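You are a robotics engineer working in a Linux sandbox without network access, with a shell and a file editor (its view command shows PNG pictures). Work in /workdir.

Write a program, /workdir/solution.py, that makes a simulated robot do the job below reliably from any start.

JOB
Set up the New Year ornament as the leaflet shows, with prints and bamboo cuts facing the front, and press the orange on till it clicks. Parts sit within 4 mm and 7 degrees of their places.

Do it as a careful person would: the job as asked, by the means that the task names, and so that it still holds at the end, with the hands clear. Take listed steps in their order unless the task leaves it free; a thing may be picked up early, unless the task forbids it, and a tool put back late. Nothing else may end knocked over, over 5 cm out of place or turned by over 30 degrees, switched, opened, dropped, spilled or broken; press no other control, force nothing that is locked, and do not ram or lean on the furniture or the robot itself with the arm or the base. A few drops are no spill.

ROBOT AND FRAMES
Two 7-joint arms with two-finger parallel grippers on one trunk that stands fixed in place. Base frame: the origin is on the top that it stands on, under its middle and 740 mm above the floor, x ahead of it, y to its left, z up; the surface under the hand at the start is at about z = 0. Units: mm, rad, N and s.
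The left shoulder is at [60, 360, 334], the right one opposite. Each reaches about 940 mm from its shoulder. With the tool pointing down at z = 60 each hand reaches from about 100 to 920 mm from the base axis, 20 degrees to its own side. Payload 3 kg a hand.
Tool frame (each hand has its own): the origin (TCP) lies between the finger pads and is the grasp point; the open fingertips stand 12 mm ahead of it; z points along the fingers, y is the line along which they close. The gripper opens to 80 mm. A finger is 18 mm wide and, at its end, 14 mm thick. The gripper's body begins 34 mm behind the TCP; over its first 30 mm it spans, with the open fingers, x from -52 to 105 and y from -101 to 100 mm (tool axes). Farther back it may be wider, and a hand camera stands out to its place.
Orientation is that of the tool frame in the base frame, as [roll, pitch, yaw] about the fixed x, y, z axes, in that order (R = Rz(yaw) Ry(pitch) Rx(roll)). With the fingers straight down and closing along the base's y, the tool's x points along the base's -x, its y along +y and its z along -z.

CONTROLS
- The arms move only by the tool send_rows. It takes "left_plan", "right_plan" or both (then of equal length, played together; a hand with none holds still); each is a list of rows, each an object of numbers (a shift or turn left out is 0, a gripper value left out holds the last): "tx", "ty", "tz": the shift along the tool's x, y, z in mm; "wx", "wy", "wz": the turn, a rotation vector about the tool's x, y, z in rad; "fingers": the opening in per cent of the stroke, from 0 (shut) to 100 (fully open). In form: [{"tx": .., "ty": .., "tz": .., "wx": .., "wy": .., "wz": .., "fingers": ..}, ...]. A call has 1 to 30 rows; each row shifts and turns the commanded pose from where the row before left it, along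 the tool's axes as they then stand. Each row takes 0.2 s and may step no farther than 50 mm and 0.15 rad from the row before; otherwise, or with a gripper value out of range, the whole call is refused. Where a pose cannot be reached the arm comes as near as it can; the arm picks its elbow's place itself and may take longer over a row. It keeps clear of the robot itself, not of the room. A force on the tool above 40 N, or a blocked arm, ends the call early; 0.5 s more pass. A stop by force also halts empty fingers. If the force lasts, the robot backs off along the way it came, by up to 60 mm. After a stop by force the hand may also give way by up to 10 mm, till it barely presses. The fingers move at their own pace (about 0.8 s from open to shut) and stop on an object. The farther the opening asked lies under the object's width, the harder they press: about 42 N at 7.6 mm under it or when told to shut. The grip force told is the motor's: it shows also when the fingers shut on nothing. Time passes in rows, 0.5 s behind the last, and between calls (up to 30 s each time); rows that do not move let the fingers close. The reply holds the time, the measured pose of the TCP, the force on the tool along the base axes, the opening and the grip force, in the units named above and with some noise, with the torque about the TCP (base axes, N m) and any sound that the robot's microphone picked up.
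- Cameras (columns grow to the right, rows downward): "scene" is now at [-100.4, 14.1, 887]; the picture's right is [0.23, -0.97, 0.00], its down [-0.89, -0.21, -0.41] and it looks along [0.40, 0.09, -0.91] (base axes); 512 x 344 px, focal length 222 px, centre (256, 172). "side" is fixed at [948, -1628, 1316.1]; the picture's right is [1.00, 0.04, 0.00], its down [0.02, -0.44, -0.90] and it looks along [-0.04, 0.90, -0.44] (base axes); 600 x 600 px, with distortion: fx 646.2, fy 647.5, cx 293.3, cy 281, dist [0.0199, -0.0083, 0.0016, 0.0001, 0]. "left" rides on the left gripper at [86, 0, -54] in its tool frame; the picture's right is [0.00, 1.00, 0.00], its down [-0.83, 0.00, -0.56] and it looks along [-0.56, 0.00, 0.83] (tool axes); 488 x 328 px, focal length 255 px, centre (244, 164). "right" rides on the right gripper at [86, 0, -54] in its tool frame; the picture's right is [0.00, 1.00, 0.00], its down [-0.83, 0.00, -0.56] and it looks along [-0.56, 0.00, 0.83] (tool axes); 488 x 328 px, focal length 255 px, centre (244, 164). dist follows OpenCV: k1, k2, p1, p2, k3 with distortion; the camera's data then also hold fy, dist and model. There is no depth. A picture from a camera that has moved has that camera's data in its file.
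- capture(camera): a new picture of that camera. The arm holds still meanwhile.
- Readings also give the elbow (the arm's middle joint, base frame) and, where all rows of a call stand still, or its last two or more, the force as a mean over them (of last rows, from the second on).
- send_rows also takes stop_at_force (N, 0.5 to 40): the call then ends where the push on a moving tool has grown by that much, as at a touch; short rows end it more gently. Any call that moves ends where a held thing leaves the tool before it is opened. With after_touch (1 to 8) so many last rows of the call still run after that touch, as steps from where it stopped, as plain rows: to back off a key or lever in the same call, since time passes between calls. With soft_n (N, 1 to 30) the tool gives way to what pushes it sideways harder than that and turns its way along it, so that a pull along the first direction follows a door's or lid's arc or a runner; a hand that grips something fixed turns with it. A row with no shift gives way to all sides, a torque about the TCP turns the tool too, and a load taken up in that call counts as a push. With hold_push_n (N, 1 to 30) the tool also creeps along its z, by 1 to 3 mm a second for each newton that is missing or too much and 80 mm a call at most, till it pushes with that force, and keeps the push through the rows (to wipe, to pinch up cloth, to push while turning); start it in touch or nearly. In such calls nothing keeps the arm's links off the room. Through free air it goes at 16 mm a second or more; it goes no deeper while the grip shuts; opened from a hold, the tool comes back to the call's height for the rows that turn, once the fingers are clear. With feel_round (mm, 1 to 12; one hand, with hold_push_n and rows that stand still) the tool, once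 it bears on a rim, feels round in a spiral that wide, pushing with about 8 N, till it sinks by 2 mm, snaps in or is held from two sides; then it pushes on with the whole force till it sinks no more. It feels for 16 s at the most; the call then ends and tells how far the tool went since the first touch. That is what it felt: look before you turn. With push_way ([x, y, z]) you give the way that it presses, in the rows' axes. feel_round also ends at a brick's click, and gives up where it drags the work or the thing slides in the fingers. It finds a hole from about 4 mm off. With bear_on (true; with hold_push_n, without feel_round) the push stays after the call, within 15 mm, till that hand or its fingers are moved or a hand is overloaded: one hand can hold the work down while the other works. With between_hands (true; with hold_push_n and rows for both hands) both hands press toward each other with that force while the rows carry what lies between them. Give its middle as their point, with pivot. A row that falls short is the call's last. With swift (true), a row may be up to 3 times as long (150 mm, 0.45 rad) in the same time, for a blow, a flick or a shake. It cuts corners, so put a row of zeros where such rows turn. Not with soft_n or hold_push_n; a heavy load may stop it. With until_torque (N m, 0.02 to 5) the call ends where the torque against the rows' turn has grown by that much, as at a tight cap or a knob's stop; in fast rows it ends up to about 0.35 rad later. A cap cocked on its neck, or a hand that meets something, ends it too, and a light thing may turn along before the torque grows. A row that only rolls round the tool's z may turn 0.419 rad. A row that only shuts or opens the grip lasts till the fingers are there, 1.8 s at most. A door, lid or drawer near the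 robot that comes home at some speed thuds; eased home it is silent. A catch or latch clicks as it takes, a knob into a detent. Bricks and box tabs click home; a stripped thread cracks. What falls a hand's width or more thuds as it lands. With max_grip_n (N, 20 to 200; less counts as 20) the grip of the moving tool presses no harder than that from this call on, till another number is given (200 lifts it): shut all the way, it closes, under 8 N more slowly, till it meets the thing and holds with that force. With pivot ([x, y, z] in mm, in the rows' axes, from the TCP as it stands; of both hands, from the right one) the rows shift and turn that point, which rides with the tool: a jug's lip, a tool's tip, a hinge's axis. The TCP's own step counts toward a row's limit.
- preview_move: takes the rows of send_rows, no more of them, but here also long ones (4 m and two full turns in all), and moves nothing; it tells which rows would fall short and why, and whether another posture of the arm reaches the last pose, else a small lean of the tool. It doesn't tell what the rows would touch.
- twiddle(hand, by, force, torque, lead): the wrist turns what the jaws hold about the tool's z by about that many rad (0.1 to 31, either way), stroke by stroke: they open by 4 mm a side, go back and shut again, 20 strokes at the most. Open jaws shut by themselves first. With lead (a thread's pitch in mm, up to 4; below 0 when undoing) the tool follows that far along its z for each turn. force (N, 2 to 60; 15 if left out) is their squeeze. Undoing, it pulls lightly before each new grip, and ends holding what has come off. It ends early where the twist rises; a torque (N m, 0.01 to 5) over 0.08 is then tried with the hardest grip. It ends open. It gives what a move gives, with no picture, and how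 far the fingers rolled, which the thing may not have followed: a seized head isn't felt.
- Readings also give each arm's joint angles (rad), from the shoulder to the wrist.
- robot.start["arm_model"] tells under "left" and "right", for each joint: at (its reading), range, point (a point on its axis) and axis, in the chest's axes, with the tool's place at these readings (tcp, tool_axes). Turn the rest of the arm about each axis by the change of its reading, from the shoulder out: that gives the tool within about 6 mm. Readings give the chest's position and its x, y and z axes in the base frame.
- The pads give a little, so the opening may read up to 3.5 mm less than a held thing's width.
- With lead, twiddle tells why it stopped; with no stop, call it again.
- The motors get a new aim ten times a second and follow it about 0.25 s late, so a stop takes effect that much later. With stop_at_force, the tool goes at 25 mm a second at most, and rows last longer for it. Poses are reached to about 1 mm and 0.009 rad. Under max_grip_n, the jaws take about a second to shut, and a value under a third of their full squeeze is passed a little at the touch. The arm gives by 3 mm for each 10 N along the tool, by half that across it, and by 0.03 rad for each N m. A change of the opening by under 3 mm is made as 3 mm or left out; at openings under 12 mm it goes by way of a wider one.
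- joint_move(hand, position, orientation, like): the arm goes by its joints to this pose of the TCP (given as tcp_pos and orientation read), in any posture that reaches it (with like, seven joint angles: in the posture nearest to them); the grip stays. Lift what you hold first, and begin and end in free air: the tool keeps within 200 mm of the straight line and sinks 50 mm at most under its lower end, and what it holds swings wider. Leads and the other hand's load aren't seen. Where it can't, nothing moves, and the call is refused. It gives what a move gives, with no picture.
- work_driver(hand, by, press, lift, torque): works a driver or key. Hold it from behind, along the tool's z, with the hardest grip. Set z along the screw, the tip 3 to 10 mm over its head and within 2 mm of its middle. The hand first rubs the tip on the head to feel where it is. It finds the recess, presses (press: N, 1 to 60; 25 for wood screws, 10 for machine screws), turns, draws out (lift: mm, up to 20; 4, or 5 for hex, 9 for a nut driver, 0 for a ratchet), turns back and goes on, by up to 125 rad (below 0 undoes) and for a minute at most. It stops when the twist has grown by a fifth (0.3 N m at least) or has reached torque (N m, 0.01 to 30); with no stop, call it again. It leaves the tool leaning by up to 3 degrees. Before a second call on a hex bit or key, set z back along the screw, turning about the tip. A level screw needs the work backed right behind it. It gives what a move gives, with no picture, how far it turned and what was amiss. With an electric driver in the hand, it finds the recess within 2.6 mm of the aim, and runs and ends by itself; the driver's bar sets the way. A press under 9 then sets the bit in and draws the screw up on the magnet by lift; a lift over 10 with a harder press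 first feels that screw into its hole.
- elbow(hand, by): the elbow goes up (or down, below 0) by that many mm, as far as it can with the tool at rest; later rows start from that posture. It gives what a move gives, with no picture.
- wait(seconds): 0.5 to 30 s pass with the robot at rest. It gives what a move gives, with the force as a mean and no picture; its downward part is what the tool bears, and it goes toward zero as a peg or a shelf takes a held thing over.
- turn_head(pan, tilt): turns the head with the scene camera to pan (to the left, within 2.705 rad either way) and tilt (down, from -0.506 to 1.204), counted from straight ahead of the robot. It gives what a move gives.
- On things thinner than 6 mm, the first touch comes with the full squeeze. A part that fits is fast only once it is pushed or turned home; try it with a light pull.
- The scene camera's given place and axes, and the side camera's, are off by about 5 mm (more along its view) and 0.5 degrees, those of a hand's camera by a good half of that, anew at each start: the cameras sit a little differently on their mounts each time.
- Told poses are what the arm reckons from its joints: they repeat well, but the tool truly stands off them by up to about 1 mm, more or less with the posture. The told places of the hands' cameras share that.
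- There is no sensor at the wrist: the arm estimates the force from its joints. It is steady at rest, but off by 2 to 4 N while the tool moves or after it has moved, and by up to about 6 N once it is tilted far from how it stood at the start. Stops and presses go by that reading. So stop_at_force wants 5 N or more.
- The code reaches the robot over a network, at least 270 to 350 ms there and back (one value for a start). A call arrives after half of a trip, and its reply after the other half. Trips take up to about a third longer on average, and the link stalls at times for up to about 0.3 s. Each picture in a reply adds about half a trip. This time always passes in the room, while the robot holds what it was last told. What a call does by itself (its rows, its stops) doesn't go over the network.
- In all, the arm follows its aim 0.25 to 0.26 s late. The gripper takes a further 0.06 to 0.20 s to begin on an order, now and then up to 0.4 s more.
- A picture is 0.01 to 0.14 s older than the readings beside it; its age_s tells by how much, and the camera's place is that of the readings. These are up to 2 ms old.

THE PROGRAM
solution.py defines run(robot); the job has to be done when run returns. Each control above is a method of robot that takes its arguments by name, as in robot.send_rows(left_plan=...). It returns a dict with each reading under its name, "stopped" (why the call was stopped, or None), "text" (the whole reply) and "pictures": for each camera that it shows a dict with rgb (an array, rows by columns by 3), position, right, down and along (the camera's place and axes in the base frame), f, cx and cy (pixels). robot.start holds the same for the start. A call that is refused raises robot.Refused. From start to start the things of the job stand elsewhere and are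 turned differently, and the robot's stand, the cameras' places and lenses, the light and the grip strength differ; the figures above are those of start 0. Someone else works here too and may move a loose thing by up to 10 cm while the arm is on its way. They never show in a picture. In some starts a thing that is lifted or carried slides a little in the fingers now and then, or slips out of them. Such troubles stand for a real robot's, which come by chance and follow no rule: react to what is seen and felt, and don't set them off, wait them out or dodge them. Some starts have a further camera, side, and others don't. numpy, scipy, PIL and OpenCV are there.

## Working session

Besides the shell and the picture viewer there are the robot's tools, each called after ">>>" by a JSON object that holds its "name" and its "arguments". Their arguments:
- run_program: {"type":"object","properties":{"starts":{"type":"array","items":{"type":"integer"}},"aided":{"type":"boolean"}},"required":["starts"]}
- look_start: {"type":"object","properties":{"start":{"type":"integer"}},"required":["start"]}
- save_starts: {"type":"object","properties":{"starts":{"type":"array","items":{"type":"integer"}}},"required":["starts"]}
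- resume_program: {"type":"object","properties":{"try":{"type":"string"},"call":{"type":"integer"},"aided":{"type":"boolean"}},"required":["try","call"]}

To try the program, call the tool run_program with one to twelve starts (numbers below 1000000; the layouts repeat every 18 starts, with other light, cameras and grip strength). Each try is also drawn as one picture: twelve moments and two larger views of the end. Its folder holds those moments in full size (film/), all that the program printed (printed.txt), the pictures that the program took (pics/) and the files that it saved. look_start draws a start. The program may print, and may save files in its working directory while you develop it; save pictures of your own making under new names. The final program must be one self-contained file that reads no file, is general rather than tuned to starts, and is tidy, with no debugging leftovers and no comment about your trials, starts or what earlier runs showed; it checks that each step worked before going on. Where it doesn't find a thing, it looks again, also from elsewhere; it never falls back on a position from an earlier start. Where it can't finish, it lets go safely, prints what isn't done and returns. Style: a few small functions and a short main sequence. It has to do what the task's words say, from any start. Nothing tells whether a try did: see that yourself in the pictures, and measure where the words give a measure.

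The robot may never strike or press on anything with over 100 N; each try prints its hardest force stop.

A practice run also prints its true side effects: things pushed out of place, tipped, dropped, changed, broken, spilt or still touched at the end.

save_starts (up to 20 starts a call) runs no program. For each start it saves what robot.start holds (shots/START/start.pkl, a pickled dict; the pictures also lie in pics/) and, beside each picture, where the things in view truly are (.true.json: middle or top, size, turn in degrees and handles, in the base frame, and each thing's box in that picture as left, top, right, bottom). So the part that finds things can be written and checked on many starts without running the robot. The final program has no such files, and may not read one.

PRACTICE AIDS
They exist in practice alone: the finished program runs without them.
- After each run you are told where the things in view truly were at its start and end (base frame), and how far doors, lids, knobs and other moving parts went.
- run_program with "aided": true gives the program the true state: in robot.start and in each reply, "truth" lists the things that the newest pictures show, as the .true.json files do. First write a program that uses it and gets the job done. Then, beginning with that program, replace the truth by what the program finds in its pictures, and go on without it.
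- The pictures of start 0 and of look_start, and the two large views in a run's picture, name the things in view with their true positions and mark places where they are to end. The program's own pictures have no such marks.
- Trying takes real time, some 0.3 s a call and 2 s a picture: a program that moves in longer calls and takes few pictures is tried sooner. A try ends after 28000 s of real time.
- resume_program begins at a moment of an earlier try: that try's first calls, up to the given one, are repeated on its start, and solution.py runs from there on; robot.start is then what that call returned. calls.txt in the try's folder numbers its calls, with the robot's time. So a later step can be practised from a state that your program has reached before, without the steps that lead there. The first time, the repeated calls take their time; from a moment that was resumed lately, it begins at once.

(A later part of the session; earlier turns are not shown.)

>>> {"name": "run_program", "arguments": {"starts": [0,2,3,5,7,11,12,14,1,8,13,16], "aided": true}}

```text
start 0: the program ran to its end; ended at 1524 s after 813 calls; force stops 0; side effects: none; picture: runs/023_start0/film.png
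truly, at the start (base frame, mm): lacquer board middle [237.0, 103.0, 16.0], turned 134.0 degrees; offering stand foot middle [373.0, 465.0, 22.0], turned -117.0 degrees; offering tray middle [219.0, 346.0, 15.0], turned 119.0 degrees; large mochi middle [464.0, 295.0, 17.0], turned -24.0 degrees; straw tub middle [586.0, -82.0, 17.0], turned -31.0 degrees; bamboo bundle middle [274.0, -147.0, 50.0], turned -79.0 degrees; straw tub middle [298.0, -339.0, 17.0], turned -119.0 degrees; bamboo bundle middle [233.0, -220.0, 50.0], turned -162.0 degrees; sake barrel middle [577.0, -204.0, 18.0], turned 145.0 degrees; gold screen middle [486.0, -228.0, 71.0], turned -87.0 degrees; red fan middle [423.0, -181.0, 61.0], turned -87.0 degrees; greeting plaque middle [429.0, -291.0, 41.0], turned -87.0 degrees; toy orange middle [440.0, 376.0, 12.0], turned -154.0 degrees; leaflet middle [677.0, 204.0, 133.0], turned -102.0 degrees; ornament holder middle [456.0, -230.0, 14.0], turned -87.0 degrees
truly, at the end (base frame, mm): lacquer board middle [249.0, 82.0, 16.0], turned 110.0 degrees; offering stand foot middle [249.0, 83.0, 36.0], turned -160.0 degrees; offering tray middle [249.0, 83.0, 65.0], turned 110.0 degrees; large mochi middle [253.0, 85.0, 79.0], turned 119.0 degrees; small mochi middle [252.0, 85.0, 102.0], turned -65.0 degrees; straw tub middle [199.0, 170.0, 31.0], turned 117.0 degrees; bamboo bundle middle [267.0, -18.0, 69.0], turned 110.0 degrees; straw tub middle [266.0, -18.0, 31.0], turned 125.0 degrees; bamboo bundle middle [199.0, 171.0, 69.0], turned 108.0 degrees; sake barrel middle [269.0, 174.0, 32.0], turned 108.0 degrees; gold screen middle [183.0, 59.0, 77.0], turned 110.0 degrees; red fan middle [213.0, 70.0, 115.0], turned 110.0 degrees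; greeting plaque middle [325.0, 24.0, 47.0], turned 110.0 degrees; toy orange middle [252.0, 85.0, 121.0], turned -33.0 degrees

start 2: the program ran to its end; ended at 1489 s after 754 calls; force stops 0; side effects: none; picture: runs/023_start2/film.png
truly, at the start (base frame, mm): lacquer board middle [421.0, -51.0, 16.0], turned -84.0 degrees; offering stand foot middle [236.0, -64.0, 22.0], turned -5.0 degrees; offering tray middle [116.0, 150.0, 15.0], turned -7.0 degrees; large mochi middle [452.0, 185.0, 17.0], turned -74.0 degrees; small mochi middle [381.0, 338.0, 15.0], turned -171.0 degrees; straw tub middle [136.0, -43.0, 17.0], turned -42.0 degrees; bamboo bundle middle [252.0, -367.0, 50.0], turned -58.0 degrees; straw tub middle [346.0, -317.0, 17.0], turned -119.0 degrees; bamboo bundle middle [350.0, -401.0, 50.0], turned -155.0 degrees; sake barrel middle [215.0, -213.0, 18.0], turned 167.0 degrees; gold screen middle [506.0, -455.0, 71.0], turned -76.0 degrees; red fan middle [436.0, -421.0, 61.0], turned -76.0 degrees; greeting plaque middle [462.0, -528.0, 41.0], turned -76.0 degrees; leaflet middle [675.0, -51.0, 133.0], turned -103.0 degrees; ornament holder middle [477.0, -462.0, 14.0], turned -76.0 degrees
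truly, at the end (base frame, mm): lacquer board middle [421.0, -51.0, 16.0], turned -84.0 degrees; offering stand foot middle [421.0, -51.0, 36.0], turned 6.0 degrees; offering tray middle [422.0, -52.0, 65.0], turned -85.0 degrees; large mochi middle [418.0, -52.0, 79.0], turned -138.0 degrees; small mochi middle [418.0, -52.0, 102.0], turned 111.0 degrees; straw tub middle [449.0, -149.0, 31.0], turned -115.0 degrees; bamboo bundle middle [448.0, -149.0, 69.0], turned -85.0 degrees; straw tub middle [429.0, 51.0, 31.0], turned -68.0 degrees; bamboo bundle middle [429.0, 51.0, 69.0], turned -85.0 degrees; sake barrel middle [379.0, -135.0, 32.0], turned -83.0 degrees; gold screen middle [490.0, -44.0, 77.0], turned -84.0 degrees; red fan middle [460.0, -48.0, 115.0], turned -85.0 degrees; greeting plaque middle [362.0, 23.0, 47.0], turned -84.0 degrees; toy orange middle [418.0, -52.0, 121.0], turned -76.0 degrees

start 3: the program ran to its end; ended at 1457 s after 787 calls; force stops 0; side effects: none; picture: runs/023_start3/film.png
truly, at the start (base frame, mm): lacquer board middle [419.0, 36.0, 16.0], turned 2.0 degrees; offering stand foot middle [341.0, 309.0, 22.0], turned 145.0 degrees; offering tray middle [328.0, 468.0, 15.0], turned -136.0 degrees; large mochi middle [307.0, 188.0, 17.0], turned 45.0 degrees; small mochi middle [110.0, 137.0, 15.0], turned 126.0 degrees; straw tub middle [237.0, -293.0, 17.0], turned 50.0 degrees; bamboo bundle middle [310.0, -104.0, 50.0], turned -63.0 degrees; straw tub middle [187.0, 113.0, 17.0], turned -147.0 degrees; bamboo bundle middle [282.0, -237.0, 50.0], turned -143.0 degrees; sake barrel middle [352.0, -226.0, 18.0], turned 109.0 degrees; gold screen middle [533.0, -197.0, 71.0], turned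 -73.0 degrees; red fan middle [461.0, -167.0, 61.0], turned -73.0 degrees; greeting plaque middle [493.0, -272.0, 41.0], turned -73.0 degrees; leaflet middle [701.0, 180.0, 133.0], turned -97.0 degrees; ornament holder middle [504.0, -206.0, 14.0], turned -73.0 degrees
truly, at the end (base frame, mm): lacquer board middle [387.0, 47.0, 16.0], turned 2.0 degrees; offering stand foot middle [387.0, 47.0, 36.0], turned 92.0 degrees; offering tray middle [387.0, 47.0, 65.0], turned 2.0 degrees; large mochi middle [387.0, 43.0, 79.0], turned -84.0 degrees; small mochi middle [387.0, 43.0, 102.0], turned 7.0 degrees; straw tub middle [486.0, 69.0, 31.0], turned 8.0 degrees; bamboo bundle middle [487.0, 68.0, 69.0], turned 1.0 degrees; straw tub middle [286.0, 62.0, 31.0], turned 53.0 degrees; bamboo bundle middle [286.0, 62.0, 69.0], turned 3.0 degrees; sake barrel middle [468.0, 0.0, 32.0], turned 4.0 degrees; gold screen middle [384.0, 117.0, 77.0], turned 2.0 degrees; red fan middle [386.0, 85.0, 115.0], turned 2.0 degrees; greeting plaque middle [308.0, -7.0, 47.0], turned 2.0 degrees; toy orange middle [387.0, 43.0, 121.0], turned 97.0 degrees

start 5: the program ran to its end; ended at 1612 s after 828 calls; force stops 0; side effects: none; picture: runs/023_start5/film.png
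truly, at the start (base frame, mm): lacquer board middle [324.0, -8.0, 16.0], turned -176.0 degrees; offering stand foot middle [169.0, 168.0, 22.0], turned 64.0 degrees; offering tray middle [470.0, 459.0, 15.0], turned -174.0 degrees; large mochi middle [260.0, 241.0, 17.0], turned -11.0 degrees; small mochi middle [329.0, 474.0, 15.0], turned 23.0 degrees; straw tub middle [255.0, -370.0, 17.0], turned 30.0 degrees; bamboo bundle middle [299.0, -151.0, 50.0], turned -63.0 degrees; straw tub middle [258.0, -210.0, 17.0], turned 136.0 degrees; bamboo bundle middle [312.0, -245.0, 50.0], turned -164.0 degrees; sake barrel middle [75.0, -72.0, 18.0], turned -105.0 degrees; gold screen middle [479.0, -311.0, 71.0], turned -101.0 degrees; red fan middle [429.0, -251.0, 61.0], turned -101.0 degrees; greeting plaque middle [409.0, -359.0, 41.0], turned -101.0 degrees; toy orange middle [360.0, 172.0, 12.0], turned -106.0 degrees; leaflet middle [627.0, 110.0, 133.0], turned -93.0 degrees; ornament holder middle [450.0, -306.0, 14.0], turned -101.0 degrees
truly, at the end (base frame, mm): lacquer board middle [324.0, -8.0, 16.0], turned -176.0 degrees; offering stand foot middle [324.0, -8.0, 36.0], turned 4.0 degrees; offering tray middle [325.0, -8.0, 65.0], turned -176.0 degrees; large mochi middle [324.0, -4.0, 79.0], turned 57.0 degrees; small mochi middle [324.0, -4.0, 102.0], turned 61.0 degrees; straw tub middle [227.0, -33.0, 31.0], turned 147.0 degrees; bamboo bundle middle [227.0, -33.0, 69.0], turned -176.0 degrees; straw tub middle [427.0, -19.0, 31.0], turned -1.0 degrees; bamboo bundle middle [427.0, -19.0, 69.0], turned -175.0 degrees; sake barrel middle [241.0, 36.0, 32.0], turned -174.0 degrees; gold screen middle [329.0, -78.0, 77.0], turned -176.0 degrees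; red fan middle [327.0, -46.0, 115.0], turned -176.0 degrees; greeting plaque middle [400.0, 50.0, 47.0], turned -176.0 degrees; toy orange middle [324.0, -4.0, 121.0], turned -21.0 degrees

start 7: the program ran to its end; ended at 1810 s after 916 calls; force stops 0; side effects: none; picture: runs/023_start7/film.png
truly, at the start (base frame, mm): lacquer board middle [166.0, 121.0, 16.0], turned -84.0 degrees; offering stand foot middle [466.0, 154.0, 22.0], turned -58.0 degrees; offering tray middle [214.0, 490.0, 15.0], turned 96.0 degrees; large mochi middle [446.0, 266.0, 17.0], turned -87.0 degrees; small mochi middle [335.0, 302.0, 15.0], turned 165.0 degrees; straw tub middle [62.0, -176.0, 17.0], turned 149.0 degrees; bamboo bundle middle [231.0, -65.0, 50.0], turned -49.0 degrees; straw tub middle [151.0, -222.0, 17.0], turned 111.0 degrees; bamboo bundle middle [251.0, -254.0, 50.0], turned -151.0 degrees; gold screen middle [457.0, -226.0, 71.0], turned -73.0 degrees; red fan middle [384.0, -196.0, 61.0], turned -73.0 degrees; greeting plaque middle [417.0, -301.0, 41.0], turned -73.0 degrees; toy orange middle [292.0, 385.0, 12.0], turned -166.0 degrees; ornament holder middle [428.0, -235.0, 14.0], turned -73.0 degrees; leaflet middle [653.0, 215.0, 133.0], turned -94.0 degrees
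truly, at the end (base frame, mm): lacquer board middle [274.0, 122.0, 16.0], turned -84.0 degrees; offering stand foot middle [274.0, 122.0, 36.0], turned -85.0 degrees; offering tray middle [274.0, 122.0, 65.0], turned -85.0 degrees; large mochi middle [269.0, 123.0, 79.0], turned -58.0 degrees; small mochi middle [269.0, 122.0, 102.0], turned -53.0 degrees; straw tub middle [300.0, 23.0, 31.0], turned 5.0 degrees; bamboo bundle middle [282.0, 223.0, 69.0], turned -86.0 degrees; straw tub middle [282.0, 223.0, 31.0], turned -158.0 degrees; bamboo bundle middle [300.0, 23.0, 69.0], turned -86.0 degrees; gold screen middle [343.0, 128.0, 77.0], turned -84.0 degrees; red fan middle [311.0, 126.0, 115.0], turned -84.0 degrees; greeting plaque middle [215.0, 196.0, 47.0], turned -84.0 degrees; toy orange middle [269.0, 122.0, 121.0], turned 67.0 degrees

start 11: the program ran to its end; ended at 1508 s after 811 calls; force stops 0; side effects: none; picture: runs/023_start11/film.png
truly, at the start (base frame, mm): lacquer board middle [240.0, 138.0, 16.0], turned -171.0 degrees; offering stand foot middle [291.0, 340.0, 22.0], turned -172.0 degrees; offering tray middle [187.0, 552.0, 15.0], turned 25.0 degrees; large mochi middle [497.0, 379.0, 17.0], turned -125.0 degrees; small mochi middle [433.0, 203.0, 15.0], turned -1.0 degrees; straw tub middle [550.0, 90.0, 17.0], turned 2.0 degrees; bamboo bundle middle [286.0, -45.0, 50.0], turned -66.0 degrees; straw tub middle [133.0, -99.0, 17.0], turned 148.0 degrees; bamboo bundle middle [296.0, -136.0, 50.0], turned -94.0 degrees; sake barrel middle [194.0, -217.0, 18.0], turned -161.0 degrees; gold screen middle [467.0, -165.0, 71.0], turned -90.0 degrees; red fan middle [407.0, -115.0, 61.0], turned -90.0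 degrees; greeting plaque middle [408.0, -225.0, 41.0], turned -90.0 degrees; toy orange middle [411.0, 439.0, 12.0], turned -159.0 degrees; leaflet middle [683.0, 274.0, 133.0], turned -91.0 degrees; ornament holder middle [437.0, -165.0, 14.0], turned -90.0 degrees
truly, at the end (base frame, mm): lacquer board middle [265.0, 138.0, 16.0], turned -146.0 degrees; offering stand foot middle [265.0, 138.0, 36.0], turned -56.0 degrees; offering tray middle [265.0, 138.0, 65.0], turned -145.0 degrees; large mochi middle [263.0, 142.0, 79.0], turned 92.0 degrees; small mochi middle [263.0, 143.0, 102.0], turned 111.0 degrees; straw tub middle [358.0, 180.0, 31.0], turned -116.0 degrees; bamboo bundle middle [191.0, 68.0, 69.0], turned -147.0 degrees; straw tub middle [191.0, 68.0, 31.0], turned -1.0 degrees; bamboo bundle middle [358.0, 180.0, 69.0], turned -146.0 degrees; sake barrel middle [170.0, 135.0, 32.0], turned -145.0 degrees; gold screen middle [304.0, 80.0, 77.0], turned -146.0 degrees; red fan middle [287.0, 107.0, 115.0], turned -146.0 degrees; greeting plaque middle [302.0, 226.0, 47.0], turned -145.0 degrees; toy orange middle [263.0, 143.0, 121.0], turned 46.0 degrees

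start 12: the program ran to its end; ended at 4304 s after 2263 calls; force stops 0; side effects: none; picture: runs/023_start12/film.png
truly, at the start (base frame, mm): lacquer board middle [254.0, -71.0, 16.0], turned -6.0 degrees; offering stand foot middle [312.0, 96.0, 22.0], turned -30.0 degrees; offering tray middle [472.0, 391.0, 15.0], turned -35.0 degrees; large mochi middle [219.0, 293.0, 17.0], turned -119.0 degrees; small mochi middle [214.0, 101.0, 15.0], turned -134.0 degrees; straw tub middle [548.0, -237.0, 17.0], turned 55.0 degrees; bamboo bundle middle [379.0, -247.0, 50.0], turned -99.0 degrees; straw tub middle [159.0, -235.0, 17.0], turned -160.0 degrees; bamboo bundle middle [311.0, -265.0, 50.0], turned -137.0 degrees; sake barrel middle [561.0, -299.0, 18.0], turned -38.0 degrees; gold screen middle [490.0, -320.0, 71.0], turned -90.0 degrees; red fan middle [430.0, -270.0, 61.0], turned -90.0 degrees; greeting plaque middle [430.0, -380.0, 41.0], turned -90.0 degrees; toy orange middle [399.0, 228.0, 12.0], turned 144.0 degrees; leaflet middle [586.0, 78.0, 133.0], turned -102.0 degrees; ornament holder middle [460.0, -320.0, 14.0], turned -90.0 degrees
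truly, at the end (base frame, mm): lacquer board middle [276.0, -113.0, 16.0], turned -15.0 degrees; offering stand foot middle [277.0, -114.0, 36.0], turned -15.0 degrees; offering tray middle [276.0, -114.0, 65.0], turned -15.0 degrees; large mochi middle [275.0, -120.0, 79.0], turned -141.0 degrees; small mochi middle [274.0, -120.0, 102.0], turned 155.0 degrees; straw tub middle [524.0, -286.0, 21.0], turned -44.0 degrees; bamboo bundle middle [184.0, -70.0, 69.0], turned -15.0 degrees; straw tub middle [184.0, -70.0, 31.0], turned -50.0 degrees; bamboo bundle middle [319.0, 122.0, 50.0], turned 1.0 degrees; sake barrel middle [374.0, -121.0, 33.0], turned -86.0 degrees; gold screen middle [295.0, -42.0, 77.0], turned -15.0 degrees; red fan middle [286.0, -77.0, 115.0], turned -15.0 degrees; greeting plaque middle [431.0, -380.0, 41.0], turned -90.0 degrees; toy orange middle [274.0, -120.0, 121.0], turned 9.0 degrees
Not done, as the bamboo does not go into its place: bamboo, barrel, plaque

start 14: the program ran to its end; ended at 2053 s after 1023 calls; force stops 0; side effects: none; picture: runs/023_start14/film.png
truly, at the start (base frame, mm): lacquer board middle [357.0, -121.0, 16.0], turned 8.0 degrees; offering stand foot middle [200.0, 58.0, 22.0], turned 104.0 degrees; offering tray middle [418.0, 266.0, 15.0], turned -113.0 degrees; large mochi middle [511.0, 97.0, 17.0], turned -157.0 degrees; small mochi middle [249.0, 212.0, 15.0], turned 32.0 degrees; straw tub middle [203.0, -354.0, 17.0], turned 108.0 degrees; bamboo bundle middle [300.0, -344.0, 50.0], turned -29.0 degrees; straw tub middle [260.0, -544.0, 17.0], turned -3.0 degrees; bamboo bundle middle [275.0, -409.0, 50.0], turned -140.0 degrees; sake barrel middle [182.0,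 -544.0, 18.0], turned 143.0 degrees; gold screen middle [488.0, -381.0, 71.0], turned -98.0 degrees; red fan middle [436.0, -323.0, 61.0], turned -98.0 degrees; greeting plaque middle [420.0, -432.0, 41.0], turned -98.0 degrees; toy orange middle [307.0, 67.0, 12.0], turned -58.0 degrees; leaflet middle [702.0, 88.0, 133.0], turned -89.0 degrees; ornament holder middle [458.0, -377.0, 14.0], turned -98.0 degrees
truly, at the end (base frame, mm): lacquer board middle [357.0, -121.0, 16.0], turned 8.0 degrees; offering stand foot middle [358.0, -121.0, 36.0], turned 98.0 degrees; offering tray middle [358.0, -121.0, 65.0], turned 8.0 degrees; large mochi middle [358.0, -125.0, 79.0], turned -9.0 degrees; small mochi middle [357.0, -125.0, 102.0], turned -48.0 degrees; straw tub middle [454.0, -90.0, 31.0], turned 77.0 degrees; bamboo bundle middle [454.0, -91.0, 69.0], turned 8.0 degrees; straw tub middle [256.0, -117.0, 31.0], turned -112.0 degrees; bamboo bundle middle [256.0, -117.0, 69.0], turned 7.0 degrees; sake barrel middle [443.0, -160.0, 32.0], turned 10.0 degrees; gold screen middle [349.0, -52.0, 77.0], turned 8.0 degrees; red fan middle [352.0, -81.0, 115.0], turned 8.0 degrees; greeting plaque middle [285.0, -184.0, 47.0], turned 8.0 degrees; toy orange middle [357.0, -125.0, 121.0], turned -59.0 degrees

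start 1: the program ran to its end; ended at 1487 s after 764 calls; force stops 0; side effects: none; picture: runs/023_start1/film.png
truly, at the start (base frame, mm): lacquer board middle [345.0, 164.0, 16.0], turned -99.0 degrees; offering stand foot middle [505.0, 140.0, 22.0], turned -22.0 degrees; offering tray middle [225.0, 422.0, 15.0], turned 59.0 degrees; large mochi middle [559.0, 248.0, 17.0], turned 92.0 degrees; small mochi middle [474.0, 515.0, 15.0], turned 101.0 degrees; straw tub middle [166.0, 18.0, 17.0], turned -146.0 degrees; bamboo bundle middle [294.0, -84.0, 50.0], turned -80.0 degrees; straw tub middle [187.0, -103.0, 17.0], turned -59.0 degrees; bamboo bundle middle [368.0, -160.0, 50.0], turned -124.0 degrees; sake barrel middle [251.0, -38.0, 18.0], turned 94.0 degrees; gold screen middle [559.0, -174.0, 71.0], turned -75.0 degrees; red fan middle [488.0, -142.0, 61.0], turned -75.0 degrees; greeting plaque middle [517.0, -248.0, 41.0], turned -75.0 degrees; toy orange middle [412.0, 354.0, 12.0], turned -52.0 degrees; leaflet middle [718.0, 320.0, 133.0], turned -89.0 degrees; ornament holder middle [530.0, -182.0, 14.0], turned -75.0 degrees
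truly, at the end (base frame, mm): lacquer board middle [345.0, 164.0, 16.0], turned -99.0 degrees; offering stand foot middle [345.0, 164.0, 36.0], turned -9.0 degrees; offering tray middle [346.0, 164.0, 65.0], turned -99.0 degrees; large mochi middle [342.0, 164.0, 79.0], turned 124.0 degrees; small mochi middle [342.0, 164.0, 102.0], turned -103.0 degrees; straw tub middle [379.0, 260.0, 31.0], turned -99.0 degrees; bamboo bundle middle [378.0, 260.0, 69.0], turned -100.0 degrees; straw tub middle [346.0, 63.0, 31.0], turned -159.0 degrees; bamboo bundle middle [346.0, 64.0, 69.0], turned -99.0 degrees; sake barrel middle [283.0, 94.0, 32.0], turned -99.0 degrees; gold screen middle [414.0, 152.0, 77.0], turned -99.0 degrees; red fan middle [384.0, 157.0, 115.0], turned -99.0 degrees; greeting plaque middle [306.0, 251.0, 47.0], turned -100.0 degrees; toy orange middle [342.0, 164.0, 121.0], turned -149.0 degrees

start 8: the program ran to its end; ended at 1398 s after 717 calls; force stops 0; side effects: none; picture: runs/023_start8/film.png
truly, at the start (base frame, mm): lacquer board middle [306.0, 51.0, 16.0], turned -175.0 degrees; offering stand foot middle [247.0, 282.0, 22.0], turned -77.0 degrees; offering tray middle [233.0, 450.0, 15.0], turned 72.0 degrees; large mochi middle [419.0, 381.0, 17.0], turned -88.0 degrees; small mochi middle [406.0, 240.0, 15.0], turned 172.0 degrees; straw tub middle [322.0, 195.0, 17.0], turned -66.0 degrees; bamboo bundle middle [286.0, -131.0, 50.0], turned -37.0 degrees; straw tub middle [192.0, -111.0, 17.0], turned -106.0 degrees; bamboo bundle middle [337.0, -188.0, 50.0], turned -141.0 degrees; sake barrel middle [323.0, -356.0, 18.0], turned 28.0 degrees; gold screen middle [545.0, -225.0, 71.0], turned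 -113.0 degrees; red fan middle [510.0, -155.0, 61.0], turned -113.0 degrees; toy orange middle [445.0, 482.0, 12.0], turned -157.0 degrees; leaflet middle [687.0, 192.0, 133.0], turned -96.0 degrees; ornament holder middle [518.0, -213.0, 14.0], turned -113.0 degrees
truly, at the end (base frame, mm): lacquer board middle [306.0, 51.0, 16.0], turned -175.0 degrees; offering stand foot middle [306.0, 51.0, 36.0], turned -175.0 degrees; offering tray middle [306.0, 51.0, 65.0], turned -175.0 degrees; large mochi middle [305.0, 55.0, 79.0], turned 97.0 degrees; small mochi middle [305.0, 55.0, 102.0], turned -92.0 degrees; straw tub middle [407.0, 42.0, 31.0], turned -60.0 degrees; bamboo bundle middle [208.0, 24.0, 69.0], turned -176.0 degrees; straw tub middle [208.0, 24.0, 31.0], turned 16.0 degrees; bamboo bundle middle [408.0, 43.0, 69.0], turned -176.0 degrees; sake barrel middle [222.0, 93.0, 32.0], turned -175.0 degrees; gold screen middle [312.0, -19.0, 77.0], turned -175.0 degrees; red fan middle [309.0, 13.0, 115.0], turned -175.0 degrees; greeting plaque middle [381.0, 109.0, 47.0], turned -175.0 degrees; toy orange middle [305.0, 55.0, 121.0], turned -102.0 degrees

start 13: the program ran to its end; ended at 1430 s after 757 calls; force stops 0; side effects: none; picture: runs/023_start13/film.png
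truly, at the start (base frame, mm): lacquer board middle [349.0, 154.0, 16.0], turned -88.0 degrees; offering stand foot middle [480.0, 382.0, 22.0], turned -123.0 degrees; offering tray middle [346.0, 543.0, 15.0], turned -61.0 degrees; large mochi middle [528.0, 262.0, 17.0], turned -5.0 degrees; small mochi middle [486.0, 90.0, 15.0], turned -59.0 degrees; straw tub middle [182.0, 177.0, 17.0], turned -46.0 degrees; bamboo bundle middle [254.0, -123.0, 50.0], turned -95.0 degrees; straw tub middle [198.0, 88.0, 17.0], turned -59.0 degrees; bamboo bundle middle [300.0, -118.0, 50.0], turned -160.0 degrees; sake barrel middle [599.0, -148.0, 18.0], turned 61.0 degrees; gold screen middle [472.0, -177.0, 71.0], turned -92.0 degrees; red fan middle [415.0, -124.0, 61.0], turned -92.0 degrees; greeting plaque middle [410.0, -234.0, 41.0], turned -92.0 degrees; leaflet middle [697.0, 305.0, 133.0], turned -92.0 degrees; ornament holder middle [442.0, -175.0, 14.0], turned -92.0 degrees
truly, at the end (base frame, mm): lacquer board middle [349.0, 154.0, 16.0], turned -88.0 degrees; offering stand foot middle [349.0, 154.0, 36.0], turned 2.0 degrees; offering tray middle [349.0, 155.0, 65.0], turned -88.0 degrees; large mochi middle [345.0, 155.0, 79.0], turned -16.0 degrees; small mochi middle [345.0, 154.0, 102.0], turned -167.0 degrees; straw tub middle [370.0, 55.0, 31.0], turned -125.0 degrees; bamboo bundle middle [369.0, 55.0, 69.0], turned -90.0 degrees; straw tub middle [364.0, 254.0, 31.0], turned -4.0 degrees; bamboo bundle middle [364.0, 254.0, 69.0], turned -89.0 degrees; sake barrel middle [301.0, 73.0, 32.0], turned -87.0 degrees; gold screen middle [418.0, 156.0, 77.0], turned -88.0 degrees; red fan middle [388.0, 156.0, 115.0], turned -88.0 degrees; greeting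 plaque middle [295.0, 233.0, 47.0], turned -88.0 degrees; toy orange middle [345.0, 154.0, 121.0], turned 59.0 degrees

start 16: the program ran to its end; ended at 1379 s after 740 calls; force stops 0; side effects: none; picture: runs/023_start16/film.png
truly, at the start (base frame, mm): lacquer board middle [414.0, 126.0, 16.0], turned 173.0 degrees; offering stand foot middle [282.0, 330.0, 22.0], turned -95.0 degrees; offering tray middle [207.0, 505.0, 15.0], turned 9.0 degrees; large mochi middle [391.0, 474.0, 17.0], turned -127.0 degrees; small mochi middle [155.0, 203.0, 15.0], turned 17.0 degrees; straw tub middle [261.0, -156.0, 17.0], turned 159.0 degrees; bamboo bundle middle [278.0, -7.0, 50.0], turned -66.0 degrees; straw tub middle [228.0, 186.0, 17.0], turned -143.0 degrees; bamboo bundle middle [300.0, -64.0, 50.0], turned -138.0 degrees; sake barrel middle [196.0, -37.0, 18.0], turned -100.0 degrees; gold screen middle [493.0, -176.0, 71.0], turned -102.0 degrees; red fan middle [445.0, -114.0, 61.0], turned -102.0 degrees; greeting plaque middle [422.0, -222.0, 41.0], turned -102.0 degrees; ornament holder middle [464.0, -170.0, 14.0], turned -102.0 degrees; leaflet middle [695.0, 370.0, 133.0], turned -83.0 degrees
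truly, at the end (base frame, mm): lacquer board middle [414.0, 126.0, 16.0], turned 173.0 degrees; offering stand foot middle [414.0, 126.0, 36.0], turned -7.0 degrees; offering tray middle [415.0, 126.0, 65.0], turned 173.0 degrees; large mochi middle [415.0, 131.0, 79.0], turned -114.0 degrees; small mochi middle [415.0, 130.0, 102.0], turned 104.0 degrees; straw tub middle [313.0, 120.0, 31.0], turned -82.0 degrees; bamboo bundle middle [512.0, 97.0, 69.0], turned 172.0 degrees; straw tub middle [512.0, 96.0, 31.0], turned -75.0 degrees; bamboo bundle middle [313.0, 121.0, 69.0], turned 172.0 degrees; sake barrel middle [341.0, 185.0, 32.0], turned 170.0 degrees; gold screen middle [405.0, 56.0, 77.0], turned 173.0 degrees; red fan middle [410.0, 89.0, 115.0], turned 173.0 degrees; greeting plaque middle [500.0, 168.0, 47.0], turned 173.0 degrees; toy orange middle [415.0, 130.0, 121.0], turned 25.0 degrees
```

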